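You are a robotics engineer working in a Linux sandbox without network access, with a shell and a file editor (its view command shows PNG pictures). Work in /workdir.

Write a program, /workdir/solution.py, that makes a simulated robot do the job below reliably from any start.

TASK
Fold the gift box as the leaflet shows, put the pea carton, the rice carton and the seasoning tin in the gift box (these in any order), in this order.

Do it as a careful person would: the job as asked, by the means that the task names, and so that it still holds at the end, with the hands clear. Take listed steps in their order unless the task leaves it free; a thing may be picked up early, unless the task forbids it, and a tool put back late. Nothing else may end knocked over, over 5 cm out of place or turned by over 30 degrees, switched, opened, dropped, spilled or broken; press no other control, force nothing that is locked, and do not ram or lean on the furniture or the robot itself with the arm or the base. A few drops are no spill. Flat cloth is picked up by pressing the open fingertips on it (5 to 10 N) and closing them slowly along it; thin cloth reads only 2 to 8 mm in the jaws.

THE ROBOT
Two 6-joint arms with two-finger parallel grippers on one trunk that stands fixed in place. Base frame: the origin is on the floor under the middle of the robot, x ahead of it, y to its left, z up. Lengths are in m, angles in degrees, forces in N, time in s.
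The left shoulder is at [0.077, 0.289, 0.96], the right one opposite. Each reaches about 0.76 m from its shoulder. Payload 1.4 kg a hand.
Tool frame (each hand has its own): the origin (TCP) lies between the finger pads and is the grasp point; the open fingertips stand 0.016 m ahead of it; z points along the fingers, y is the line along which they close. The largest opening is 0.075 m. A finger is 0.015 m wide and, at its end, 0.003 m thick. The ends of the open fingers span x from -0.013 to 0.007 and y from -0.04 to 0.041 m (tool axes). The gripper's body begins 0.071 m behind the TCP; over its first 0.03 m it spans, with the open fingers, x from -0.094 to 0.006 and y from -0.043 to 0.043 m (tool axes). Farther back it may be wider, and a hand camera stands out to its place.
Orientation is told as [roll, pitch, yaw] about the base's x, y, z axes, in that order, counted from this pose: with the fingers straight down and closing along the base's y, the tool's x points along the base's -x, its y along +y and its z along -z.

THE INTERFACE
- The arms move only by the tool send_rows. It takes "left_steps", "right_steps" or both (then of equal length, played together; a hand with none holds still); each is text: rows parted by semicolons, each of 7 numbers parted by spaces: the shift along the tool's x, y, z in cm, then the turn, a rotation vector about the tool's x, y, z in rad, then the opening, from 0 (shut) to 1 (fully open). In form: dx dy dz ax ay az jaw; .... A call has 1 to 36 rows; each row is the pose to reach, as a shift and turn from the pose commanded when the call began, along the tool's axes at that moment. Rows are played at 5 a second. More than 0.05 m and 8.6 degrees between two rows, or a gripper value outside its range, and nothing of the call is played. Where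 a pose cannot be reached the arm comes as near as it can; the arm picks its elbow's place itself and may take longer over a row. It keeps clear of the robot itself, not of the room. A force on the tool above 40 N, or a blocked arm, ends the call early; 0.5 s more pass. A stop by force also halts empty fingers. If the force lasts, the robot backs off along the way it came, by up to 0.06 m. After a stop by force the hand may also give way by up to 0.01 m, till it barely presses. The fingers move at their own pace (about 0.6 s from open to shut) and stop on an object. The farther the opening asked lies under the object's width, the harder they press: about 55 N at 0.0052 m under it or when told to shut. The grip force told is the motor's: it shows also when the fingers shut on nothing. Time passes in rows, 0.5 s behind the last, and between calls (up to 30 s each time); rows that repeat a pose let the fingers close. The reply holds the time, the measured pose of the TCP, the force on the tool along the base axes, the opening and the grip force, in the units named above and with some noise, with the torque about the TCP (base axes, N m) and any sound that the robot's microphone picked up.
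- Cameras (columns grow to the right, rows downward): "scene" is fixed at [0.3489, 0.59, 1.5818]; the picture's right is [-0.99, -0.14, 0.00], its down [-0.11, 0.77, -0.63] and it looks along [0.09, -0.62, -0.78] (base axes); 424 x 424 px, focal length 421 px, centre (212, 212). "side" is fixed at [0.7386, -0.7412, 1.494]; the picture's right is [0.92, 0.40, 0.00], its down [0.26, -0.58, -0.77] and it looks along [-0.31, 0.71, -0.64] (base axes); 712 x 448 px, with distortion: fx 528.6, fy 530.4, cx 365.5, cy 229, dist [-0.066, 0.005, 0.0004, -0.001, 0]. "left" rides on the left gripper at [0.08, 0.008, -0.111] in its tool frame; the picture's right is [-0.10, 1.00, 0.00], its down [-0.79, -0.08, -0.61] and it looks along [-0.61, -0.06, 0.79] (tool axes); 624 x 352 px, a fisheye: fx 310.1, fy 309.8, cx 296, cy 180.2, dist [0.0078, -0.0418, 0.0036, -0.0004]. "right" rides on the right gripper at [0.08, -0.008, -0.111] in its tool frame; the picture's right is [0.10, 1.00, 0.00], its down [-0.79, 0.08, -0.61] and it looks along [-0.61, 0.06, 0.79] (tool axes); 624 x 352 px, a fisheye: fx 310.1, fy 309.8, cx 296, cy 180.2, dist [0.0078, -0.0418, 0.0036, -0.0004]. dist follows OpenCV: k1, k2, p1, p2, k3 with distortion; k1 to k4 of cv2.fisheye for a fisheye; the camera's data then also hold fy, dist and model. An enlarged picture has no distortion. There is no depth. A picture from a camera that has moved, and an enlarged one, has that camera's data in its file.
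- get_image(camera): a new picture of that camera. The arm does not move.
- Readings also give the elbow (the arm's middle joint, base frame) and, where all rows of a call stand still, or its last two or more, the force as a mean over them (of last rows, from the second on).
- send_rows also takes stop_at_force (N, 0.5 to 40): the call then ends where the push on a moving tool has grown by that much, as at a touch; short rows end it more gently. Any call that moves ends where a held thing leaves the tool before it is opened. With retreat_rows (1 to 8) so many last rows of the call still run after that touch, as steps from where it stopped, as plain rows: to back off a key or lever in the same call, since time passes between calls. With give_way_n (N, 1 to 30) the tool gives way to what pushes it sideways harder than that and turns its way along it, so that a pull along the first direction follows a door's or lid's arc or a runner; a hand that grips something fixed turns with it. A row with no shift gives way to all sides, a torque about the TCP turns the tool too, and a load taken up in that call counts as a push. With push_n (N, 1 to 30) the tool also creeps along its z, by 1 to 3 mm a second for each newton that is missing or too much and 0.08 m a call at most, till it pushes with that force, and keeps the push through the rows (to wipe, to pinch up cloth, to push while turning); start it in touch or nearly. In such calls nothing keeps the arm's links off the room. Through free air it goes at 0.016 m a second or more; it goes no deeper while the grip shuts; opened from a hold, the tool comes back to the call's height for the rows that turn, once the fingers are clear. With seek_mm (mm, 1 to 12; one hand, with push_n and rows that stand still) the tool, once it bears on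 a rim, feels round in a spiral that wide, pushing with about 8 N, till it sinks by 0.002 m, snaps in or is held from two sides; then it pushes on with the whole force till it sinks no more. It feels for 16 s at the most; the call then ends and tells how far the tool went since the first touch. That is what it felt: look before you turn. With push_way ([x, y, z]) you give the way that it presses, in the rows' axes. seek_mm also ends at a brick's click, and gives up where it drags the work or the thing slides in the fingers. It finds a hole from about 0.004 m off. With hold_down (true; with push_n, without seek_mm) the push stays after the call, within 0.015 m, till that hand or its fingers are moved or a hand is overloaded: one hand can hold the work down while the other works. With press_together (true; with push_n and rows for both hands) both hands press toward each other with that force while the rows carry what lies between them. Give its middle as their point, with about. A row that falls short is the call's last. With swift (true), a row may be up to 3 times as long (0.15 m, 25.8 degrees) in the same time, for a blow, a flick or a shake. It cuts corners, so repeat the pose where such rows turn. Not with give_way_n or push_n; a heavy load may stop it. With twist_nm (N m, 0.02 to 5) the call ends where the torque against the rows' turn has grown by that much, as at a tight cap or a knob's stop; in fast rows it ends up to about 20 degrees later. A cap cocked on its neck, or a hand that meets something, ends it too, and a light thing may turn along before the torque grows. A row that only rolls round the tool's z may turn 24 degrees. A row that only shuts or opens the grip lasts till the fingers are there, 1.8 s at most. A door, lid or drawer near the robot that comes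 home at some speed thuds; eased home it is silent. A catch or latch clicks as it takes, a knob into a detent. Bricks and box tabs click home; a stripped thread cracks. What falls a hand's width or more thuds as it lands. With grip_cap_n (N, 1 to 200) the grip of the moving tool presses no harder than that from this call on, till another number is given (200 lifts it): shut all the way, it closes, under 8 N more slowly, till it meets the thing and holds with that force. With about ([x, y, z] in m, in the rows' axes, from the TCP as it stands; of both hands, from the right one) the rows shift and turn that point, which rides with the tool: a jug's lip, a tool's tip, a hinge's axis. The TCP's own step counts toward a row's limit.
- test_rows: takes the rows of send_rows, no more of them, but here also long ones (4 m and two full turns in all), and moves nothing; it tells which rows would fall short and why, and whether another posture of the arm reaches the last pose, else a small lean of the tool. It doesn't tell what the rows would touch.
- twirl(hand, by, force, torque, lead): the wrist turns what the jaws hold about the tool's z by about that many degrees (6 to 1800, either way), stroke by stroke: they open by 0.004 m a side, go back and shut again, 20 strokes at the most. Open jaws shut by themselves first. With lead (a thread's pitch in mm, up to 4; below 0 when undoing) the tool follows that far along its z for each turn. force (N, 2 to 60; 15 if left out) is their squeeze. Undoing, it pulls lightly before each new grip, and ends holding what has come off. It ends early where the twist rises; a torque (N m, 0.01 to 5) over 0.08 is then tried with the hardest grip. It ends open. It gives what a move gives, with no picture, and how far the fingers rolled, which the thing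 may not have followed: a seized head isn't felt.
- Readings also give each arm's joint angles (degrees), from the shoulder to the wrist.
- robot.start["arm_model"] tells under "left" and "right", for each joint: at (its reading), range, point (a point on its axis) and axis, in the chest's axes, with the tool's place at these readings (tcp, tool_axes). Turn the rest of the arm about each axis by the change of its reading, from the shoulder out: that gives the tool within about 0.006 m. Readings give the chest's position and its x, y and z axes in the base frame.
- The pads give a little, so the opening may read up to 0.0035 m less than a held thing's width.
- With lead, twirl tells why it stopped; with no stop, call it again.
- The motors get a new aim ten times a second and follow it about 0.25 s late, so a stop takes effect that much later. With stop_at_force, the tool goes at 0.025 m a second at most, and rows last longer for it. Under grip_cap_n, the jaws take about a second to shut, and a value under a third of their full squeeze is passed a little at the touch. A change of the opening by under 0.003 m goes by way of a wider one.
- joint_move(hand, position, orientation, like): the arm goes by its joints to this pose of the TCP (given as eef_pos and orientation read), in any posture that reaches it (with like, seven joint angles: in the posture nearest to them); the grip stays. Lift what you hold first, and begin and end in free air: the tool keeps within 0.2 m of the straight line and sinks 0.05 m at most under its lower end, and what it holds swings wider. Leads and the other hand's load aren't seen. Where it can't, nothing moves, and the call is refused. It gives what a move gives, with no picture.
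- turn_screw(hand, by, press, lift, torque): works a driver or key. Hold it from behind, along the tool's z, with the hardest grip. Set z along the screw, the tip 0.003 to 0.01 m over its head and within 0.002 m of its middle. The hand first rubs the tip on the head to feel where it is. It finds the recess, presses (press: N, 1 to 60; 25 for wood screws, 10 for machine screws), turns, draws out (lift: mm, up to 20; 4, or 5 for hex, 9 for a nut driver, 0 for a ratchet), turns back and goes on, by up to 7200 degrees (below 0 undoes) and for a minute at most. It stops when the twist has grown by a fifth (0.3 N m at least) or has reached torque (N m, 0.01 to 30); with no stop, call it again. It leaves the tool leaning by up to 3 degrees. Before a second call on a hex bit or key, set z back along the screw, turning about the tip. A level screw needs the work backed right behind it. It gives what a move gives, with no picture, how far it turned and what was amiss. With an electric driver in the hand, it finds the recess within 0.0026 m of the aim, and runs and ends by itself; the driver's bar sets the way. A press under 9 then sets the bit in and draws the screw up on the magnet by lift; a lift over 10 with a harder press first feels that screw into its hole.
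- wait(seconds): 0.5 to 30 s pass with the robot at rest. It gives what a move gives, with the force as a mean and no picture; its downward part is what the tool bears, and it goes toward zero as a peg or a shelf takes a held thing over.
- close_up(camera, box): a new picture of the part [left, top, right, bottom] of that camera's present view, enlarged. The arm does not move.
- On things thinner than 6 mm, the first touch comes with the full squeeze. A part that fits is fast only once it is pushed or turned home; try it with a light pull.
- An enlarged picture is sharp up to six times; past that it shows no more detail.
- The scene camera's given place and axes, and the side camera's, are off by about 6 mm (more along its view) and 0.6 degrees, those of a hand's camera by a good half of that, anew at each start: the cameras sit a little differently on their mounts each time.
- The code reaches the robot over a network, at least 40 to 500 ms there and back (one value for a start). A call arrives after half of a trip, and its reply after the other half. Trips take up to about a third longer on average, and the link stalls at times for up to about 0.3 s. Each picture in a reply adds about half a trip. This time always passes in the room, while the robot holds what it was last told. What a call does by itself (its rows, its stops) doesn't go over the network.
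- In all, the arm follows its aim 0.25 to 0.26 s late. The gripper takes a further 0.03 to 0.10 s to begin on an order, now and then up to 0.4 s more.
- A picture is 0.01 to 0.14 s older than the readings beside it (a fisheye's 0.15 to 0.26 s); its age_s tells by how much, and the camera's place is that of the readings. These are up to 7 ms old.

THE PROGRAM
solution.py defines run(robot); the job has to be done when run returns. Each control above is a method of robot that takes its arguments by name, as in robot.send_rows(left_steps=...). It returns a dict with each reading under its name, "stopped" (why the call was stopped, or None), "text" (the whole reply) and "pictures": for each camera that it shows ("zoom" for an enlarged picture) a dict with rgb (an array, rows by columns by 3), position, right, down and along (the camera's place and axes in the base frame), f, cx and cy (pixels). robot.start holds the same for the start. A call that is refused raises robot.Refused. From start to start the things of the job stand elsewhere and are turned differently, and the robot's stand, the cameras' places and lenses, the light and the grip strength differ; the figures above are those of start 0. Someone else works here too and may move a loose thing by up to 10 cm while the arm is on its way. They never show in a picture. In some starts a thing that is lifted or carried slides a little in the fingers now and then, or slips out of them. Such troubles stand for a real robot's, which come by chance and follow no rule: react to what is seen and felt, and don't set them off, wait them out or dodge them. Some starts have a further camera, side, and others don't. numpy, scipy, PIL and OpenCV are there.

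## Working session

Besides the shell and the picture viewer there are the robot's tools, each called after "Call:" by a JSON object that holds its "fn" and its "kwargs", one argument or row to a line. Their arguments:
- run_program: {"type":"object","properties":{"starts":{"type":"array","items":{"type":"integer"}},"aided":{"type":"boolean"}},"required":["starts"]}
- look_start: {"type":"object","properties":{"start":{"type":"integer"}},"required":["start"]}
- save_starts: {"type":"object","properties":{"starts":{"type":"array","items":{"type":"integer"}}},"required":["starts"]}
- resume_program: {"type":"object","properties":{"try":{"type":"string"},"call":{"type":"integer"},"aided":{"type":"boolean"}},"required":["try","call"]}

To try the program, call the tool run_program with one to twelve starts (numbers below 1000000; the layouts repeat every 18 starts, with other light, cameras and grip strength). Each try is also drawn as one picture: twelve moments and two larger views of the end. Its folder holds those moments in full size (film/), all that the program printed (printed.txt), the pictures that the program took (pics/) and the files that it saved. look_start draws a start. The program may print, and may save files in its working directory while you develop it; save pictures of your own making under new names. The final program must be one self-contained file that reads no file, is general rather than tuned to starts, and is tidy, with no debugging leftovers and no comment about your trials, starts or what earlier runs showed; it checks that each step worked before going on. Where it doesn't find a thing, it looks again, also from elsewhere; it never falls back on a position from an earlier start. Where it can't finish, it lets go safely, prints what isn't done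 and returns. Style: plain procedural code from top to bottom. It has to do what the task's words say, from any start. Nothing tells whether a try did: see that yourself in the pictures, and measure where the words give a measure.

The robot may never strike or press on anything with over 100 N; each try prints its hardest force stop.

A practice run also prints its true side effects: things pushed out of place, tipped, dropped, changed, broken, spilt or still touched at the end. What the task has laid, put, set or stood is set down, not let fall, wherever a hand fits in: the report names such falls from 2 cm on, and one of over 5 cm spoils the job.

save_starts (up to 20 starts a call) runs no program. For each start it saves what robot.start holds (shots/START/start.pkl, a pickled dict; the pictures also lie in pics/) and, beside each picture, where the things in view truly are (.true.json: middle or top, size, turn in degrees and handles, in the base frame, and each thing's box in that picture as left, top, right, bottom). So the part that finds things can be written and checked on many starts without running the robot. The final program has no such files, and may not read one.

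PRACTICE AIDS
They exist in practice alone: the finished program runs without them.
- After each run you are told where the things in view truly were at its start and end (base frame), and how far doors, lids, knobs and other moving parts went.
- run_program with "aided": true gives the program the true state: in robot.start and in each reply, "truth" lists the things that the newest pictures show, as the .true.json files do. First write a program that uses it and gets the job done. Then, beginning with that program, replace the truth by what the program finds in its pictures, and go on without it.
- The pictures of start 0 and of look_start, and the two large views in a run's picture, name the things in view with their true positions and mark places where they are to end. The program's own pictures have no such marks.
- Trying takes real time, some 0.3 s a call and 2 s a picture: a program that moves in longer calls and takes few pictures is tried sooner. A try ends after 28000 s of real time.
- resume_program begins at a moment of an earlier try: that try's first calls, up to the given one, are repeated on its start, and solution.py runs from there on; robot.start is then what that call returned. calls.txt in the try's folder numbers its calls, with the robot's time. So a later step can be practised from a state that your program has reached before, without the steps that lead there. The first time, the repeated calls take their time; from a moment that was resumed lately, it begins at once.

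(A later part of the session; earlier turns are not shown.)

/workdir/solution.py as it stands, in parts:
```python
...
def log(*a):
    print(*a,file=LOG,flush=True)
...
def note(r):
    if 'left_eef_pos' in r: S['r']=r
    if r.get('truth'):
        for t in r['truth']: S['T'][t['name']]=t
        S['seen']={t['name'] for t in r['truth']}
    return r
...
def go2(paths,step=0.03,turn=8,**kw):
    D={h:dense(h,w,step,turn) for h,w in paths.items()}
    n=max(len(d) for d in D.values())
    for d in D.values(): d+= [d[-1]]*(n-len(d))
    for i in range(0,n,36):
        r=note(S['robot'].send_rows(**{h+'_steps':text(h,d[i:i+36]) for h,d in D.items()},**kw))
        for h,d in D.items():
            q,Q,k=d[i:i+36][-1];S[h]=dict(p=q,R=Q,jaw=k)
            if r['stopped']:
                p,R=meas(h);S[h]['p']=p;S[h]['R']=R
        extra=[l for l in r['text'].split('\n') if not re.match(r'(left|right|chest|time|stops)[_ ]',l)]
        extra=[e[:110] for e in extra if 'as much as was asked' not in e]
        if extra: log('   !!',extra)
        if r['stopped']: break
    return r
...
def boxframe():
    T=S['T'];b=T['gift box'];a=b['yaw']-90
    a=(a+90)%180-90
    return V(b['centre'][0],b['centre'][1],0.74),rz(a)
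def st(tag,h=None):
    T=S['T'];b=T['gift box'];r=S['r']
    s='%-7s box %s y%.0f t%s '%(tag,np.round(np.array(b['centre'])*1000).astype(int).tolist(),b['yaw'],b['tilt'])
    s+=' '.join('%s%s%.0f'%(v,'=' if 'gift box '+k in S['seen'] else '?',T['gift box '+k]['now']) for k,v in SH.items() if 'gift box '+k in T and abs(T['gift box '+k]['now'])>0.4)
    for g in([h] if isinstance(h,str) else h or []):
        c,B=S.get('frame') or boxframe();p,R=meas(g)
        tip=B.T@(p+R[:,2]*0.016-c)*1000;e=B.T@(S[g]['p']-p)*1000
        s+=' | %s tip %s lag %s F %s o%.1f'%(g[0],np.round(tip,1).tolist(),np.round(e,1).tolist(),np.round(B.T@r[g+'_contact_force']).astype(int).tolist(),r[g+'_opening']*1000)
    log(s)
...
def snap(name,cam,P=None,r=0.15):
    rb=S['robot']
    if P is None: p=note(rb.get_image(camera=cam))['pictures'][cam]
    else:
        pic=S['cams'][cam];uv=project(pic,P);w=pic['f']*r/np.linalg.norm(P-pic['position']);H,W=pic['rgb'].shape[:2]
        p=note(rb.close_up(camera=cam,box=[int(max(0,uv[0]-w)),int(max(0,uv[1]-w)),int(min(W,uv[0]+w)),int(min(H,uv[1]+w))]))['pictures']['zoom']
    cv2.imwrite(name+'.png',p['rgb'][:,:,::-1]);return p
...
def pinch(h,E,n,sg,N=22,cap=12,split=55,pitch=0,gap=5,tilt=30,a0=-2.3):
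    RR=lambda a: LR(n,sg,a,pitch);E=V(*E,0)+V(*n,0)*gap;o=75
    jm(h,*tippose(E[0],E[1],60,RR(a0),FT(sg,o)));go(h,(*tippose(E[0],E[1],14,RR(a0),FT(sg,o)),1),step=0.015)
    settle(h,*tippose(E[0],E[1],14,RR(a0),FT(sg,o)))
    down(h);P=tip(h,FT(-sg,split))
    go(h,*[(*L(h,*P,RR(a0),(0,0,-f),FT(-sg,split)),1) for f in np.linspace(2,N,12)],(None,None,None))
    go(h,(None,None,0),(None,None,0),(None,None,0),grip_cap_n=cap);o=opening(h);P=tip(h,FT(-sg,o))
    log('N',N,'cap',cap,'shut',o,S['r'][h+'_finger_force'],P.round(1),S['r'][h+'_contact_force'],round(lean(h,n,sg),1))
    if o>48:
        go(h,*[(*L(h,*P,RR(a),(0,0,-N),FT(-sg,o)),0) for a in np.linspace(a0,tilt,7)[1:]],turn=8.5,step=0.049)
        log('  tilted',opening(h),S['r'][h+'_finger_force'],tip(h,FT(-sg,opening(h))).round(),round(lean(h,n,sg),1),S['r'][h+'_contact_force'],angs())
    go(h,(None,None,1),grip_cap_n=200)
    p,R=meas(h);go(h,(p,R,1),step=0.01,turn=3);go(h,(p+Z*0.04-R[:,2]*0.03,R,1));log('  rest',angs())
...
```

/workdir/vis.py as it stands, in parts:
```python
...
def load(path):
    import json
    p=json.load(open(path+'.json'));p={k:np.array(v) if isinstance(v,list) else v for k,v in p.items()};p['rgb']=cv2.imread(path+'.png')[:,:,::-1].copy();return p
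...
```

```bash
mkdir -p /workdir/src; cd /workdir; cat > src/a_base.py <<'E'
"""Fold the gift box as its leaflet shows, then set the two cartons and the tin in it.

Lengths are in mm, angles in degrees, poses are 4 x 4 matrices. The box frame lies on the table
under the middle of the box's floor, with Y along the box and Z up.
"""
from types import SimpleNamespace

import cv2
import numpy as np
from scipy.spatial.transform import Rotation

HANDS = ('left', 'right')
OPEN = 75.0                                     # widest opening of the jaws
TIP = np.array([0.0, 0.0, 16.0])                # between the fingertips, in the tool frame
UP = np.array([0.0, 0.0, 1.0])
DOWN = np.diag([-1.0, 1.0, -1.0])               # tool axes at roll = pitch = yaw = 0
JOINTS = [0, 1, 3, 4, 5, 6]                     # the joints that move, of the seven that are read
STIFFNESS = np.array([80, 80, 80, 10, 10, 10])  # of those joints, N m / rad

S = SimpleNamespace()                           # the robot and what is known of the scene
inv = np.linalg.inv


class Trouble(Exception):
    """A step did not work, even after retries."""


# ---------------------------------------------------------------- geometry

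def vec(*values):
    return np.array(values, float)


def sin(angle):
    return np.sin(np.radians(angle))


def cos(angle):
    return np.cos(np.radians(angle))


def wrap(angle, period=360):
    return (angle + period / 2) % period - period / 2


def spin(axis, angle):
    """Rotation matrix about 'x', 'y' or 'z'."""
    i, j = {'x': (1, 2), 'y': (2, 0), 'z': (0, 1)}[axis]
    R = np.eye(3)
    R[i, i] = R[j, j] = cos(angle)
    R[j, i], R[i, j] = sin(angle), -sin(angle)
    return R


def frame(R=None, p=(0, 0, 0)):
    T = np.eye(4)
    T[:3, 3] = p
    if R is not None:
        T[:3, :3] = R
    return T


def shift(x=0, y=0, z=0):
    return frame(p=(x, y, z))


def turn(axis, angle):
    return frame(spin(axis, angle))


def apply(T, points):
    return np.asarray(points, float) @ T[:3, :3].T + T[:3, 3]


def about(R, pivot):
    return frame(R, pivot - R @ pivot)


def rotvec(R):
    return Rotation.from_matrix(R).as_rotvec(degrees=True)


def rotmat(v):
    return Rotation.from_rotvec(v, degrees=True).as_matrix()


def heading(T):
    """Direction of a level frame's Y axis, counted from the base's x."""
    return np.degrees(np.arctan2(T[1, 1], T[0, 1]))


def level_frame(x, y, direction):
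    return frame(spin('z', direction - 90), (x, y, S.table))


# ---------------------------------------------------------------- arm model

def forward(hand, q):
    """Tool pose and Jacobian (mm and rad for each rad) at these joint angles."""
    model = S.model[hand]
    T = shift(*S.chest)
    points, axes = [], []
    for joint, angle in zip(JOINTS, q):
        point, axis = 1000 * vec(*model['point'][joint]), vec(*model['axis'][joint])
        axis /= np.linalg.norm(axis)
        points.append(apply(T, point))
        axes.append(T[:3, :3] @ axis)
        T = T @ about(rotmat(axis * (angle - model['at'][joint])), point)
    T = T @ frame(rotmat(rotvec(np.array(model['tool_axes']).T)), 1000 * vec(*model['tcp']))
    return T, np.vstack([np.cross(axes, T[:3, 3] - points).T, np.transpose(axes)])


def joints_for(hand, T):
    q = vec(*S.reply[hand + '_joint angles'])[JOINTS]
    scale = vec(.001, .001, .001, 1, 1, 1)
    for _ in range(40):
        now, J = forward(hand, q)
        error = np.r_[T[:3, 3] - now[:3, 3], np.radians(rotvec(T[:3, :3] @ now[:3, :3].T))] * scale
        if np.abs(error).max() < 1e-5:
            break
        J = J * scale[:, None]
        step = np.degrees(np.linalg.solve(J.T @ J + 1e-5 * np.eye(6), J.T @ error))
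        q += step * min(1, 20 / np.abs(step).max())
    return q


def loaded(hand, T, force, at=TIP):
    """The command that makes the soft arm, standing at T, exert this force at a point of the tool."""
    q = joints_for(hand, T)
    torque = forward(hand, q)[1].T @ np.r_[force, np.cross(T[:3, :3] @ at, force)] / 1000
    return forward(hand, q + np.degrees(torque / STIFFNESS))[0]


# ---------------------------------------------------------------- moving

def measured(hand):
    R = Rotation.from_euler('xyz', S.reply[hand + '_orientation'], degrees=True).as_matrix()
    return frame(R @ DOWN, 1000 * vec(*S.reply[hand + '_eef_pos']))


def opening(hand):
    return 1000 * S.reply[hand + '_opening']


def take_reply(reply):
    S.reply = reply
    dbg_reply(reply)
    if reply.get('stopped'):
        S.aim = {hand: measured(hand) for hand in HANDS}
    return reply.get('stopped')


def wait(seconds):
    take_reply(S.robot.wait(seconds=seconds))


def travel(hand, T):
    """Through free air, by the joints."""
    angles = Rotation.from_matrix(T[:3, :3] @ DOWN).as_euler('xyz', degrees=True)
    S.aim[hand] = T
    return take_reply(S.robot.joint_move(hand=hand, position=(T[:3, 3] / 1000).tolist(),
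                                         orientation=angles.tolist()))


def move(hand, *poses, jaw=None, step=25, rate=7, rest=0, **options):
    """Straight through these poses in rows of at most step mm and rate degrees. Tells why it stopped."""
    rows, last = [], S.aim[hand]
    for T in poses:
        way, twist = T[:3, 3] - last[:3, 3], rotvec(last[:3, :3].T @ T[:3, :3])
        count = int(max(np.linalg.norm(way) / step, np.linalg.norm(twist) / rate) - 1e-6) + 1
        rows += [frame(last[:3, :3] @ rotmat(twist * k / count), last[:3, 3] + way * k / count)
                 for k in range(1, count + 1)]
        last = T
    rows += [last] * max(rest, 1 - len(rows))
    if jaw is not None:
        S.jaw[hand] = jaw
    for first in range(0, len(rows), 36):
        part = rows[first:first + 36]
        steps = [inv(S.aim[hand]) @ T for T in part]
        text = ';'.join(' '.join('%.4f' % v for v in (*D[:3, 3] / 10, *np.radians(rotvec(D[:3, :3])),
                                                      S.jaw[hand] / OPEN)) for D in steps)
        S.aim[hand] = part[-1]
        stopped = take_reply(S.robot.send_rows(**{hand + '_steps': text}, **options))
        if stopped:
            return stopped
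    return None


def arrive(hand, T, **options):
    """Move to T in free air and take out what the soft joints lag behind."""
    stopped = move(hand, T, **options)
    if not stopped:
        now = measured(hand)
        way, twist = T[:3, 3] - now[:3, 3], rotvec(T[:3, :3] @ now[:3, :3].T)
        if 1 < np.linalg.norm(way) < 15:
            stopped = move(hand, frame(rotmat(0.7 * twist) @ T[:3, :3], T[:3, 3] + 0.8 * way))
    return stopped


def grip(hand, force=200):
    move(hand, jaw=0, rest=3, grip_cap_n=force)
    return opening(hand)


def spread(hand, width=OPEN):
    move(hand, jaw=width, grip_cap_n=200)


def relax(hand):
    """Take the load off a hand where it stands."""
    move(hand, measured(hand), step=10, rate=3)


def rise(hand, height):
    move(hand, shift(z=height) @ S.aim[hand])


# ---------------------------------------------------------------- poses in the box frame

def axes(closing, lean=0, pitch=0):
    """Fingers down with the tool's y heading this way from the box's X; lean lifts the +y finger."""
    return spin('z', closing - 90) @ spin('x', lean) @ DOWN @ spin('y', pitch)


def finger(side, width):
    """The inner face of one fingertip, in the tool frame."""
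    return TIP + vec(0, side * width / 2, 0)


def pose(hand, point, R, at=TIP, force=None):
    """The command that puts a point of the tool at a point of the box frame, pressing with a force."""
    world = S.box[:3, :3] @ R
    tip = apply(S.box, point) + world @ (TIP - at) + UP * S.height_error[hand]
    T = frame(S.tilt[hand].T @ world, tip) @ shift(*-TIP)
    return T if force is None else loaded(hand, T, S.box[:3, :3] @ force, at)


def in_box(hand):
    """Where the tool is in the box frame."""
    T = measured(hand)
    tip = apply(T, TIP) - UP * S.height_error[hand]
    return inv(S.box) @ frame(S.tilt[hand] @ T[:3, :3], tip) @ shift(*-TIP)


def touch(hand, at, height, depth=12):
    """Lower the hand till a point of it meets a surface of this height. Returns that point."""
    start = S.aim[hand]
    way = apply(in_box(hand), at)[2] - height + depth
    if not move(hand, shift(z=-way) @ start, step=3, stop_at_force=3):
        raise Trouble('the %s hand found nothing to press on' % hand)
    error = apply(in_box(hand), at)[2] - height
    dbg('touch %.1f' % error)
    if error > depth:
        raise Trouble('the %s hand met something too early' % hand)
    S.height_error[hand] += error
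    return apply(in_box(hand), at)


def press(hand, point, R, at, force, start=0):
    """Build up a downward force in small steps."""
    loads = np.linspace(start, force, int(abs(force - start) / 3) + 2)[1:]
    return move(hand, *[pose(hand, point, R, at, -UP * load) for load in loads], rest=1)
E
cat > src/b_model.py <<'E'


# ---------------------------------------------------------------- the box and how it looks

HALF_WIDTH, HALF_LENGTH, WALL, CARD = 69, 113, 53, 3
EAR_HINGE = 110
SIDES = (1, -1)
CREASES = ([(kind, s) for kind in ('wall', 'end', 'top', 'inner') for s in SIDES]
           + [('ear', s, e) for s in SIDES for e in SIDES])


def rectangle(x0, x1, y0, y1):
    return [(x0, y0), (x1, y0), (x1, y1), (x0, y1)]


def panels(angles):
    """The frame (in the box frame) and the outline of every panel at these crease angles."""
    floor = shift(z=CARD / 2)
    parts = [(floor, rectangle(-HALF_WIDTH, HALF_WIDTH, -HALF_LENGTH, HALF_LENGTH))]
    for s in SIDES:
        wall = floor @ np.diag([s, 1, 1, 1]) @ shift(HALF_WIDTH) @ turn('y', -angles['wall', s])
        parts.append((wall, rectangle(0, WALL, -EAR_HINGE, EAR_HINGE)))
        for e in SIDES:
            ear = wall @ np.diag([1, e, 1, 1]) @ shift(y=EAR_HINGE) @ turn('x', angles['ear', s, e])
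            parts.append((ear, [(4.5, 0), (51.6, 0), (49.6, 37), (37, 64), (5, 64)]))
        end = floor @ np.diag([1, s, 1, 1]) @ shift(y=HALF_LENGTH) @ turn('x', angles['end', s])
        top = end @ shift(y=WALL) @ turn('x', angles['top', s])
        inner = top @ shift(y=7) @ turn('x', angles['inner', s])
        parts += [(end, rectangle(-HALF_WIDTH, HALF_WIDTH, 0, WALL)), (top, rectangle(-66, 66, 0, 7)),
                  (inner, [(-66, 0), (66, 0), (64, 51), (-64, 51)])]
    return [(T, np.array(outline, float)) for T, outline in parts]


def pixels(picture, points):
    """Where points, given in the camera's frame, show in its picture."""
    x, y, z = np.moveaxis(points, -1, 0)
    if picture.get('model') == 'fisheye':
        radius = np.hypot(x, y) + 1e-9
        theta = np.arctan2(radius, z)
        bent = theta * np.polyval([*picture['dist'][::-1], 1], theta ** 2)
        u, v = np.where(theta < 1.3, bent, 9) / radius * [x, y]
    else:
        u, v = [x, y] / np.maximum(z, 1e-3)
        if 'dist' in picture:
            k1, k2, p1, p2, k3 = picture['dist']
            r2 = np.minimum(u * u + v * v, 3)
            gain = np.polyval([k3, k2, k1, 1], r2)
            u, v = (u * gain + 2 * p1 * u * v + p2 * (r2 + 2 * u * u),
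                    v * gain + 2 * p2 * u * v + p1 * (r2 + 2 * v * v))
    return np.stack([picture['cx'] + picture['f'] * u, picture['cy'] + picture.get('fy', picture['f']) * v], -1) - 0.5


def colours(picture, uv):
    """Smoothed colours at pixel positions (a grid of them); nan outside the picture."""
    uv = np.clip(uv, -9, 9999).astype(np.float32)
    return cv2.remap(picture['smooth'], uv[..., 0], uv[..., 1], cv2.INTER_LINEAR, borderValue=(np.nan,) * 3)


def redness(rgb):
    """About 1 on the card and 0 or less on wood and on grey, in any light."""
    return np.log(rgb[..., 0] * rgb[..., 2] / rgb[..., 1] ** 2)


def prepare(picture, offset=np.zeros(3)):
    R = rotmat(rotvec(np.array([picture['right'], picture['down'], picture['along']]).T))
    return dict(picture, pose=frame(R, 1000 * vec(*picture['position'])) @ shift(*offset),
                smooth=cv2.GaussianBlur(picture['rgb'].astype(np.float32), (0, 0), 0.7) + 4)


def photograph(camera):
    reply = S.robot.get_image(camera=camera)
    dbg_reply(reply)
    return prepare(reply['pictures'][camera], S.mount.get(camera, np.zeros(3)))


def find_fingertip(picture, uv, side):
    """The pixel of the dark fingertip that is expected near uv; None without a light background."""
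    u, v = np.round(uv).astype(int)
    patch = cv2.resize(picture['smooth'][v - 18:v + 44, u - 30:u + 31, 0], None, fx=4, fy=4,
                       interpolation=cv2.INTER_CUBIC)
    row, column = 4 * 54, 4 * (30 + 10 * side)
    dark = np.median(patch[row - 8:row + 8, column - 8:column + 8])
    light = np.median(patch[:40, 60:180])
    labels = cv2.connectedComponents((patch < (dark + light) / 2).astype(np.uint8))[1]
    rows, columns = np.nonzero(labels == labels[row, column])
    if light < 1.4 * dark or rows.min() < 4:
        return None
    return vec(u - 30, v - 18) + (vec(columns[rows < rows.min() + 12].mean(), rows.min()) + 0.5) / 4 - 0.5


def calibrate_mount(hand):
    """Find how the hand's camera sits from where it sees its own open fingertips."""
    S.mount[hand] = np.zeros(3)
    picture = photograph(hand)
    tips = apply(inv(picture['pose']) @ measured(hand), [(6.2, 39.4 * side, 16) for side in SIDES])
    seen = [find_fingertip(picture, uv, side) for uv, side in zip(pixels(picture, tips), SIDES)]
    if any(uv is None for uv in seen):
        return False
    J = np.array([(pixels(picture, tips - e) - pixels(picture, tips)).ravel() for e in np.eye(3)]).T
    error = (np.array(seen) - pixels(picture, tips)).ravel()
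    offset = np.linalg.solve(J.T @ J + np.eye(3) / 30, J.T @ error)
    dbg('mount %s %s %s' % (hand, offset.round(1), (J @ offset - error).round(1)))
    if np.abs(J @ offset - error).max() > 2 or np.linalg.norm(offset) > 14:
        return False
    S.mount[hand] = offset
    return True


def on_panels(parts, index, local):
    T = np.array([part[0] for part in parts])[index]
    return np.einsum('nij,nj->ni', T[:, :3, :3], local) + T[:, :3, 3]


def hits_card(parts, eye, points):
    """Whether the rays from the eye through these points meet any panel."""
    hit = np.zeros(len(points), bool)
    for T, outline in parts:
        start = apply(inv(T), eye)
        ray = apply(inv(T), points) - start
        edge = np.roll(outline, -1, 0) - outline
        for z in (-CARD / 2, 0, CARD / 2):
            reach = (z - start[2]) / np.where(abs(ray[:, 2]) < 1e-9, 1e-9, ray[:, 2])
            spot = (start[:2] + reach[:, None] * ray[:, :2])[:, None] - outline
            hit |= (reach > 0) & (edge[:, 0] * spot[..., 1] >= edge[:, 1] * spot[..., 0]).all(1)
    return hit


def silhouette(picture, box, parts):
    """Points of the box's outline in a picture: panel, place on it, pixel, outward normal, weight."""
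    view = inv(picture['pose']) @ box
    eye = inv(view)[:3, 3]
    rows = []
    for i, (T, outline) in enumerate(parts):
        own = apply(inv(T), eye)
        for p, q in zip(outline, np.roll(outline, -1, 0)):
            count = max(1, int(np.linalg.norm(q - p) / 5))
            along = (q - p) / np.linalg.norm(q - p)
            out = vec(along[1], -along[0])
            face = -np.sign(own[2] * (out @ (own[:2] - p)))
            rows += [(i, *(p + (k + 0.5) / count * (q - p)), face * CARD / 2, *along, 0, *out, face)
                     for k in range(count)]
    rows = np.array(rows)
    index, local = rows[:, 0].astype(int), rows[:, 1:4]
    points = on_panels(parts, index, local)
    along, out = (on_panels(parts, index, local + rows[:, k:k + 3]) - points for k in (4, 7))
    across = np.cross(along, points - eye)
    across *= (np.sign((across * out).sum(1)) / (np.linalg.norm(across, axis=1) + 1e-9))[:, None]
    pixel = np.linalg.norm(points - eye, axis=1, keepdims=True) / picture['f']
    uv = pixels(picture, apply(view, points))
    tangent = pixels(picture, apply(view, points + along)) - uv
    length = np.linalg.norm(tangent, axis=1) + 1e-9
    normal = tangent[:, ::-1] * [1, -1] / length[:, None]
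    normal *= np.sign(((pixels(picture, apply(view, points + across)) - uv) * normal).sum(1))[:, None]
    keep = (uv > 3).all(1) & (uv < vec(*picture['rgb'].shape[1::-1]) - 4).all(1)
    for distance in (1, 4):
        keep &= ~hits_card(parts, eye, points + across * pixel * distance)
    return index[keep], local[keep], uv[keep], normal[keep], np.minimum(1, 1.25 * length[keep])


def find_edges(picture, uv, normal, reach):
    """How far along each normal the card's red ends on something lighter; nan where it does not."""
    steps = np.arange(-reach - 4, reach + 4.1)
    rgb = colours(picture, uv[:, None] + steps[None, :, None] * normal[:, None])
    k = np.arange(3, len(steps) - 4)
    inside, outside = (rgb[:, k - 2] + rgb[:, k - 1]) / 2, (rgb[:, k + 2] + rgb[:, k + 3]) / 2
    before, after = ((rgb[:, k + d] - (inside + outside) / 2) @ [1, -2, 1] for d in (0, 1))
    edge = ((redness(inside) > 0.4) & (redness(inside) - redness(outside) > 0.45) & (redness(outside) < 0.3)
            & (outside[..., 1] > 1.15 * inside[..., 1]) & (before >= 0) & (after < 0))
    at = np.where(edge, steps[k] + before / np.where(edge, before - after, 1), np.inf)
    nearest = at[np.arange(len(uv)), np.abs(at).argmin(1)]
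    return np.where(np.isfinite(nearest), nearest, np.nan)


def fit_box(picture, box, angles, doubt, loose, pivot):
    """Fit the box's pose (doubt: x, y, z, roll, pitch, yaw) and its loose creases to a picture."""
    view = inv(picture['pose'])
    sigma = np.r_[doubt, list(loose.values())]
    x = np.zeros(len(sigma))

    def state(x):
        T = shift(*x[:3]) @ about(rotmat(np.r_[x[3:5], 0]), pivot) @ box @ turn('z', x[5])
        return T, {**angles, **{name: angles[name] + change for name, change in zip(loose, x[6:])}}

    for reach in (36, 30, 24, 18, 12, 8, 5, 3, 3):
        T, now = state(x)
        index, local, uv, normal, weight = silhouette(picture, T, panels(now))
        error = find_edges(picture, uv, normal, reach) if len(uv) else np.zeros(0)
        seen = ~np.isnan(error)
        if seen.sum() < 10:
            return None
        index, local, uv, normal, weight, error = (v[seen] for v in (index, local, uv, normal, weight, error))
        J = []
        for nudge in 0.01 * np.eye(len(x)):
            T, now = state(x + nudge)
            moved = pixels(picture, apply(view @ T, on_panels(panels(now), index, local)))
            J.append(((moved - uv) * normal).sum(1) / 0.01)
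        J, change, scale = np.transpose(J), np.zeros(len(x)), max(0.5, reach / 6)
        for width in scale * vec(3, 3, 1, 1, 1, 1):
            w = weight / (1 + ((error - J @ change) / width) ** 2) / (3 * scale) ** 2
            H = J.T @ (J * w[:, None]) + np.diag(sigma ** -2.0)
            change = np.linalg.solve(H, J.T @ (w * error) - x / sigma ** 2)
        x += change
    T, now = state(x)
    return SimpleNamespace(box=T, angles=now, change=x, doubt=np.sqrt(np.diag(inv(H))), points=len(seen),
                           matched=int((np.abs(error - J @ change) < 1.5).sum()))


def look(hand, loose={}, doubt=12):
    """Measure the box, and with it the hand's own tilt and height error, with the hand's camera."""
    picture = photograph(hand)
    tip = apply(measured(hand), TIP)
    start = about(S.tilt[hand].T, tip) @ shift(z=S.height_error[hand]) @ S.box
    fit = fit_box(picture, start, S.angles, [doubt, doubt, 5, 2, 2, doubt / 3], loose, tip)
    dbg_fit(picture, fit, loose)
    if fit is None:
        raise Trouble('the box is not to be seen')
    slant = np.cross(fit.box[:3, 2], UP)
    S.tilt[hand] = rotmat(np.degrees(slant))
    box = about(S.tilt[hand], tip) @ fit.box
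    S.height_error[hand] = box[2, 3] - S.table
    S.box, S.angles = level_frame(*box[:2, 3], heading(box)), fit.angles
    return fit


def begin(robot):
    S.robot, S.reply = robot, robot.start
    if 'left_eef_pos' not in S.reply: wait(0.5)  # dbg
    S.model = robot.start['arm_model']
    S.chest = 1000 * vec(*S.reply['chest position'])
    S.aim = {hand: measured(hand) for hand in HANDS}
    S.jaw = dict.fromkeys(HANDS, OPEN)
    S.tilt = dict.fromkeys(HANDS, np.eye(3))
    S.height_error = dict.fromkeys(HANDS, 0.0)
    S.mount = {}
    S.angles = dict.fromkeys(CREASES, 0.0)
    S.table = 740.0
    dbg_reply(robot.start)
E
cat > src/z_dbg.py <<'E'


import re, pickle
np.set_printoptions(precision=1, suppress=True, linewidth=200)
LOG = open('log.txt', 'w'); TR = {}; SEEN = set(); CNT = [0]
def dbg_reply(r):
    if r.get('truth'):
        SEEN.clear()
        for t in r['truth']: TR[t['name']] = t; SEEN.add(t['name'])
    if 'left_eef_pos' in r and r is not S.robot.start:
        CNT[0] += 1
        ex = [l[:130] for l in r['text'].split('\n') if not re.match(r'(left|right|chest|time|stops)[_ ]', l) and 'as much as was asked' not in l and l.strip()]
        if ex: print('   !!', ex, file=LOG, flush=True)
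def true_angles():
    if 'gift box' not in TR or not hasattr(S, 'box'): return {}
    b = TR['gift box']; flip = 1 if abs(wrap(b['yaw'] - heading(S.box))) < 90 else -1
    out = {}
    for n, t in TR.items():
        if 'now' not in t or not n.startswith('gift box '): continue
        w = n.split()[2:]; e = flip * (1 if 'right' in w else -1); s = flip * (1 if 'front' in w else -1)
        k = ('ear', s, e) if 'ear' in w else ('end', e) if 'outer' in w else ('top', e) if 'top' in w else ('inner', e) if 'inner' in w else ('wall', s)
        out[k] = (t['now'], n in SEEN)
    return out
def nm(k): return k[0][0].replace('e', 'E' if k[0] == 'end' else 'e') + ''.join('+' if v > 0 else '-' for v in k[1:])
def dbg(tag, *hands):
    s = '%4.0f %s' % (S.reply['time_s'], tag)
    for h in hands:
        T = in_box(h); y = T[:3, 1]
        s += ' | %s tip %s lean %.1f F %s o%.1f g%.0f' % (h[0], apply(T, TIP), np.degrees(np.arcsin(y[2])), (S.box[:3, :3].T @ S.reply[h + '_contact_force']).round(), opening(h), S.reply[h + '_finger_force'])
    if hands and 'gift box' in TR:
        b = TR['gift box']; s += ' | box %s h%.0f t%s ' % ([round(v * 1000) for v in b['centre']], wrap(b['yaw'] - heading(S.box), 180) + heading(S.box), b['tilt'])
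        s += ' '.join('%s%s%.0f' % (nm(k), '=' if seen else '?', v) for k, (v, seen) in sorted(true_angles().items()) if abs(v) > 1.5)
    print(s, file=LOG, flush=True)
NF = [0]
def dbg_fit(pic, fit, loose):
    NF[0] += 1; t = true_angles()
    pickle.dump(dict(pic={k: v for k, v in pic.items() if k != 'smooth'}, S={k: v for k, v in vars(S).items() if k != 'robot' and k != 'reply'}, reply={k: v for k, v in S.reply.items() if k != 'pictures'}, loose=loose, truth=t, fit=fit), open('fit%03d.pkl' % NF[0], 'wb'))
    if fit is None: return dbg('fit%d none' % NF[0])
    dbg('fit%d %d/%d d%s sd%s ' % (NF[0], fit.matched, fit.points, fit.change[:6], fit.doubt[:3]) + ' '.join('%s %.0f~%.0f(%s)' % (nm(k), fit.angles[k], d, '%.0f' % t[k][0] if k in t else '') for k, d in zip(loose, fit.doubt[6:])))
def dbg_snap(name, cam, P=None, r=200):
    if P is None: p = S.robot.get_image(camera=cam); dbg_reply(p); p = p['pictures'][cam]
    else:
        if cam not in S.__dict__.setdefault('dbgcam', {}): S.dbgcam[cam] = {k: v for k, v in prepare(S.robot.get_image(camera=cam)['pictures'][cam]).items() if k != 'smooth'}
        pic = S.dbgcam[cam]; Q = apply(inv(pic['pose']), P); uv = pixels(pic, Q); w = pic['f'] * r / Q[2]; H, W = pic['rgb'].shape[:2]
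        p = S.robot.close_up(camera=cam, box=[int(max(0, uv[0] - w)), int(max(0, uv[1] - w)), int(min(W, uv[0] + w)), int(min(H, uv[1] + w))]); dbg_reply(p); p = p['pictures']['zoom']
    NF[0] += 1; cv2.imwrite('s%03d_%s.png' % (NF[0], name), p['rgb'][:, :, ::-1])
def dbg_true_box(want):
    b = TR['gift box']; S.box = level_frame(b['centre'][0] * 1000, b['centre'][1] * 1000, wrap(b['yaw'] - want, 180) + want)
E
cat > src/x1.py <<'E'


def drag(hand, point, closing, goal, load=12):
    """Press both fingertips on the floor panel at a point and slide the box to a new pose."""
    R = axes(closing)
    travel(hand, pose(hand, (*point, 90), R))
    look(hand)
    arrive(hand, pose(hand, (*point, 15), R), jaw=OPEN)
    spot = touch(hand, TIP, CARD)
    press(hand, spot, R, TIP, load)
    start = S.box
    way, twist = goal[:2, 3] - start[:2, 3], wrap(heading(goal) - heading(start))
    count = int(max(np.linalg.norm(way) / 10, abs(twist) / 4)) + 1
    for first in range(0, count, 6):
        S.height_error[hand] += apply(in_box(hand), TIP)[2] - CARD
        path = []
        for k in range(first + 1, min(first + 6, count) + 1):
            before = apply(S.box, spot)
            S.box = level_frame(*(start[:2, 3] + way * k / count), heading(start) + twist * k / count)
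            ahead = spot - apply(inv(S.box), before)
            path.append(pose(hand, spot, R, TIP, load * (0.22 * ahead / np.linalg.norm(ahead) - UP)))
        move(hand, *path)
        dbg('drag', hand)
    relax(hand)
    rise(hand, 90)


def trial(hand, s, gap=5, share=0.25, pitch=0, cap=7, load=22, yaw=0):
    R = lambda lean: axes(180 + yaw, -s * lean, pitch)
    O = finger(-s, OPEN)
    E = lambda: vec(s * (122 + gap), 0, 0)
    travel(hand, pose(hand, E() + UP * 60, R(-2.3), O))
    look(hand, {('wall', s): 3})
    arrive(hand, pose(hand, E() + UP * 10, R(-2.3), O), jaw=OPEN)
    touch(hand, O, 0)
    at = finger(s, OPEN * (1 - 2 * share))
    press(hand, apply(in_box(hand), at), R(-2.3), at, load)
    o = grip(hand, cap)
    I = finger(s, o); P = apply(in_box(hand), I); best = 0; out = []
    dbg('s%d gap %d share %.2f pitch %d yaw %d cap %d' % (s, gap, share, pitch, yaw, cap), hand)
    for lean in np.arange(0, 12, 1.5):
        move(hand, pose(hand, P, R(lean), I, -UP * load))
        out.append('%.0f(%.0f)' % (true_angles()['wall', s][0], S.reply[hand + '_finger_force']))
        if opening(hand) < o - 5 or true_angles()['wall', s][0] > 12: break
    dbg('    ' + ' '.join(out))
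    spread(hand); relax(hand); rise(hand, 50)


def run(robot):
    begin(robot); dbg_true_box(90)
    travel('right', frame(DOWN, (250, -350, 980)))
    h = 'left'
    travel(h, pose(h, (0, 0, 150), axes(90))); calibrate_mount(h); look(h)
    drag(h, (0, 100), 180, level_frame(300, 300, 0))
    travel(h, pose(h, (0, -20, 150), axes(180))); look(h, doubt=25); dbg('turned', h)
    for s, kw in ((1, {}), (-1, {}), (1, dict(gap=16)), (-1, dict(gap=16)), (1, dict(share=0.5)), (1, dict(pitch=8)), (1, dict(pitch=-8)), (1, dict(yaw=15)), (1, dict(yaw=-15))):
        trial(h, s, **kw)
    dbg_snap('end', 'side')
E
cat > mk.sh <<'E'
#!/bin/bash
# mk.sh part... : dev build
cd /workdir; cat src/a_base.py src/b_model.py $(for f in "$@"; do echo src/$f.py; done) src/z_dbg.py > solution.py; python3 -m py_compile solution.py
E
chmod +x mk.sh; ./mk.sh x1; python3 - <<'E'
import sys;sys.path.insert(0,'/workdir')
import os;os.chdir('/workdir/v')
import solution as m,pickle,numpy as np
d=pickle.load(open('/workdir/shots/14/start.pkl','rb'))
class R: start=d
m.begin(R)
T=m.measured('left');print(m.forward('left',m.joints_for('left',T))[0]-T, m.joints_for('left',T),d['left_joint angles'])
print(m.loaded('left',T,-m.UP*10)-T)
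m.S.box=m.level_frame(410,142,86)
R.get_image=lambda camera:{'pictures':d['pictures']}
print(m.calibrate_mount('left'),m.S.mount);f=m.look('left');print(f.change,f.matched,m.S.box,m.S.height_error)
print(m.axes(180),m.axes(90))
E
```

```text
[[-0. -0. -0. -0.]
 [-0. -0. -0. -0.]
 [ 0. -0.  0.  0.]
 [ 0.  0.  0.  0.]] [35.  22.5 83.4 73.9 89.7 34.8] [35.0, 22.5, 0.0, 83.4, 73.8, 89.7, 34.8]
[[  0.    0.   -0.    3.1]
 [  0.   -0.    0.    3.1]
 [  0.    0.    0.  -20.4]
 [  0.    0.    0.    0. ]]
True {'left': array([-1.2, -4. ,  4.6])}
[-2.  -8.6  2.  -3.2  0.4  1. ] 229 [[  1.    0.1   0.  408. ]
 [ -0.1   1.    0.  133.3]
 [  0.    0.    1.  740. ]
 [  0.    0.    0.    1. ]] {'left': np.float64(1.4775343811464836), 'right': 0.0}
[[-0. -1.  0.]
 [-1.  0.  0.]
 [ 0.  0. -1.]] [[-1.  0.  0.]
 [ 0.  1.  0.]
 [ 0.  0. -1.]]
```

Call:
{"fn": "run_program", "kwargs": {
  "starts": [14],
  "aided": true
}}

```text
start 14: the program ran to its end; ended at 202 s after 126 calls; force stops 0; side effects: none; picture: runs/022_start14/film.png
truly, at the start (base frame, m): gift box middle [0.41, 0.142, 0.741], turned -94.0 degrees; pea carton middle [0.53, -0.313, 0.772], turned -153.0 degrees; gift box inside top [0.414, 0.142, 0.743], turned -94.0 degrees; rice carton middle [0.492, -0.238, 0.772], turned -153.0 degrees; seasoning tin middle [0.615, -0.223, 0.772], turned 117.0 degrees; gift box front wall middle [0.314, 0.149, 0.741], turned to 0.0 degrees (shut 90.0, open 0.0); gift box right front ear middle [0.306, 0.008, 0.741], turned to 0.0 degrees (shut 90.0, open 0.0); gift box right outer wall middle [0.401, 0.003, 0.741], turned to 0.0 degrees (shut 90.0, open 0.0); gift box right wall top middle [0.399, -0.027, 0.741], turned to 0.0 degrees (shut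 90.0, open 0.0); gift box right inner wall middle [0.397, -0.056, 0.741], turned to 0.0 degrees (shut 90.0, open 0.0); gift box back wall middle [0.505, 0.136, 0.741], turned to 0.0 degrees (shut 90.0, open 0.0); gift box right back ear middle [0.495, -0.004, 0.741], turned to 0.0 degrees (shut 90.0, open 0.0); gift box left front ear middle [0.325, 0.289, 0.741], turned to 0.0 degrees (shut 90.0, open 0.0); gift box left outer wall middle [0.419, 0.282, 0.741], turned to 0.0 degrees (shut 90.0, open 0.0); gift box left wall top middle [0.421, 0.312, 0.741], turned to 0.0 degrees (shut 90.0, open 0.0); gift box left back ear middle [0.513, 0.277, 0.741], turned to 0.0 degrees (shut 90.0, open 0.0)
truly, at the end (base frame, m): gift box middle [0.363, 0.22, 0.741], turned -119.0 degrees; pea carton middle [0.53, -0.313, 0.772], turned -153.0 degrees; gift box inside top [0.367, 0.218, 0.743], turned -119.0 degrees; rice carton middle [0.492, -0.238, 0.772], turned -153.0 degrees; seasoning tin middle [0.615, -0.223, 0.772], turned 117.0 degrees; gift box right outer wall middle [0.296, 0.097, 0.742], turned to 0.3 degrees (shut 90.0, open 0.0); gift box front wall middle [0.279, 0.266, 0.742], turned to 0.3 degrees (shut 90.0, open 0.0); gift box back wall middle [0.447, 0.174, 0.742], turned to 0.3 degrees (shut 90.0, open 0.0); gift box right wall top middle [0.282, 0.071, 0.742], turned to -0.0 degrees (shut 90.0, open 0.0); gift box right front ear middle [0.213, 0.142, 0.742], turned to 0.0 degrees (shut 90.0, open 0.0); gift box right back ear middle [0.379, 0.051, 0.742], turned to 0.1 degrees (shut 90.0, open 0.0); gift box right inner wall middle [0.268, 0.045, 0.742], turned to -0.0 degrees (shut 90.0, open 0.0); gift box left outer wall middle [0.43, 0.343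, 0.742], turned to 0.4 degrees (shut 90.0, open 0.0); gift box left front ear middle [0.348, 0.389, 0.742], turned to 0.6 degrees (shut 90.0, open 0.0); gift box left back ear middle [0.513, 0.299, 0.742], turned to 0.3 degrees (shut 90.0, open 0.0); gift box left wall top middle [0.445, 0.369, 0.742], turned to 0.0 degrees (shut 90.0, open 0.0)
truly, parts that move: gift box front wall turns from 90 (shut) to 0 (open) degrees: 0 at the start, -0.2 to 0.3 on the way, 0.3 at the end; gift box right front ear turns from 90 (shut) to 0 (open) degrees: 0 at the start, 0 to 0 on the way, 0 at the end; gift box right outer wall turns from 90 (shut) to 0 (open) degrees: 0 at the start, 0 to 0.7 on the way, 0.3 at the end; gift box right wall top turns from 90 (shut) to 0 (open) degrees: 0 at the start, 0 to 0 on the way, -0 at the end; gift box right inner wall turns from 90 (shut) to 0 (open) degrees: 0 at the start, 0 to 0 on the way, -0 at the end; gift box back wall turns from 90 (shut) to 0 (open) degrees: 0 at the start, 0 to 0.3 on the way, 0.3 at the end; gift box right back ear turns from 90 (shut) to 0 (open) degrees: 0 at the start, 0 to 0.1 on the way, 0.1 at the end; gift box left front ear turns from 90 (shut) to 0 (open) degrees: 0 at the start, 0 to 1.1 on the way, 0.6 at the end
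```

```bash
cd /workdir; D=$(ls -d runs/* | tail -1); cat $D/log.txt
```

```text
   2 mount left [-2.4 -4.1  4.7] [-0.2  0.3  0.1 -0.4]
   2 fit1 160/200 d[-2.2 -7.5  0.5 -2.8 -0.6  1. ] sd[1.4 2.  0.4] 
   4 fit2 109/172 d[ 6.9  8.5  1.6 -0.2 -1.5  0. ] sd[1.7 1.7 0.4] 
   9 touch 0.9
  12 drag | l tip [-1.6 93.9  1.9] lean 0.4 F [-1. -4. 12.] o75.1 g0 | box [394, 158, 741] h77 t0 
  14 drag | l tip [-2.3 93.5  2.2] lean 0.9 F [ 2. -2.  8.] o75.1 g0 | box [371, 183, 741] h64 t0 
  16 drag | l tip [ 4.6 87.3  2.5] lean 0.0 F [ 5.  2. 13.] o74.5 g0 | box [366, 189, 741] h62 t0 
  18 drag | l tip [ 9.4 94.6  3.7] lean -1.2 F [ 4.  3. 14.] o74.5 g0 | box [366, 189, 742] h62 t0 
  22 fit3 12/177 d[ 16.3 -28.9   0.5  -0.5  -0.6   1.8] sd[13.8  6.7  4.7] 
  22 turned | l tip [-28.6 -34.8 151.3] lean 0.3 F [ 0.  2. -0.] o75.1 g0 | box [366, 189, 742] h62 t0 
  23 fit4 17/182 d[ 0.2 -4.7 -0.  -0.4  0.7  1.4] sd[6.  5.8 3. ] w+ 1~3(0)
  27 touch 6.5
  36 s1 gap 5 share 0.25 pitch 0 yaw 0 cap 7 | l tip [92.3 -0.9 -1.8] lean 1.1 F [-1.  0. 19.] o67.0 g5 | box [366, 190, 741] h62 t0 
  37     0(7)
  42 fit5 14/189 d[-2.2  2.7  0.8 -0.1  0.3  1.6] sd[8.5 2.2 4.2] w- 1~3(0)
  46 touch -1.2
  55 s-1 gap 5 share 0.25 pitch 0 yaw 0 cap 7 | l tip [-97.1   1.   -2.9] lean 0.1 F [ 1.  2. 18.] o53.9 g5 | box [365, 199, 742] h62 t0 
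  57     -0(5) -0(2)
  62 fit6 11/181 d[-0.5 -0.4 -0.5  0.   0.4 -0.2] sd[6.4 5.8 2.9] w+ 1~3(0)
  66 touch 0.8
  75 s1 gap 16 share 0.25 pitch 0 yaw 0 cap 7 | l tip [102.5   0.4  -1.8] lean 1.0 F [-2. -0. 19.] o67.6 g6 | box [365, 200, 741] h62 t0 
  76     0(7)
  81 fit7 9/190 d[ 1.2  3.6  0.6  0.4 -0.5  0.6] sd[8.  2.5 4.4] w- 1~3(0)
  85 touch -1.5
  94 s-1 gap 16 share 0.25 pitch 0 yaw 0 cap 7 | l tip [-108.5    0.7   -2.3] lean -0.2 F [ 1.  1. 19.] o52.5 g5 | box [364, 209, 742] h62 t0 
  96     -0(4) -0(1)
 101 fit8 15/179 d[-4.6  3.6 -0.8  0.7  1.1  0.3] sd[5.9 5.8 2.8] w+ 1~3(0)
 105 touch 1.6
 114 s1 gap 5 share 0.50 pitch 0 yaw 0 cap 7 | l tip [96.9  0.9 -2.1] lean 0.2 F [ 1.  0. 18.] o55.1 g5 | box [364, 212, 741] h62 t0 
 116     0(7) 0(6)
 121 fit9 10/186 d[-0.9  0.3 -0.4 -0.1 -0.2  1.8] sd[7.4 6.4 3.5] w+ 1~3(0)
 126 touch 1.1
 134 s1 gap 5 share 0.25 pitch 8 yaw 0 cap 7 | l tip [95.2  2.7 -3.1] lean 0.2 F [-1. -1. 18.] o51.6 g5 | box [365, 213, 741] h62 t0 
 136     0(5) 0(5)
 141 fit10 20/179 d[-0.1 -2.7  0.  -0.  -0.1  0. ] sd[6.4 5.9 2.9] w+ 1~3(0)
 145 touch 1.1
 154 s1 gap 5 share 0.25 pitch -8 yaw 0 cap 7 | l tip [97.  -2.1 -2. ] lean 0.1 F [-1.  1. 19.] o52.2 g4 | box [365, 215, 741] h62 t0 
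 156     0(4) 0(4)
 161 fit11 10/194 d[-5.1 -4.8  0.5 -0.2  1.4  1.3] sd[8.3 1.6 3.4] w+ 1~3(0)
 165 touch -0.9
 174 s1 gap 5 share 0.25 pitch 0 yaw 15 cap 7 | l tip [99.9 -3.3 -2.1] lean -0.3 F [ 1. -0. 16.] o29.6 g5 | box [364, 219, 741] h62 t0 
 176     0(5) 0(4) 0(0)
 182 fit12 15/172 d[ 2.2  4.4  1.2  0.2 -0.3  3.2] sd[5.6 5.8 2.8] w+ 1~3(0)
 186 touch -2.7
 196 s1 gap 5 share 0.25 pitch 0 yaw -15 cap 7 | l tip [95.3  8.5 -2.5] lean 0.2 F [-0.  1. 18.] o59.2 g4 | box [363, 220, 741] h61 t0 
 198     0(5) 0(3)
```

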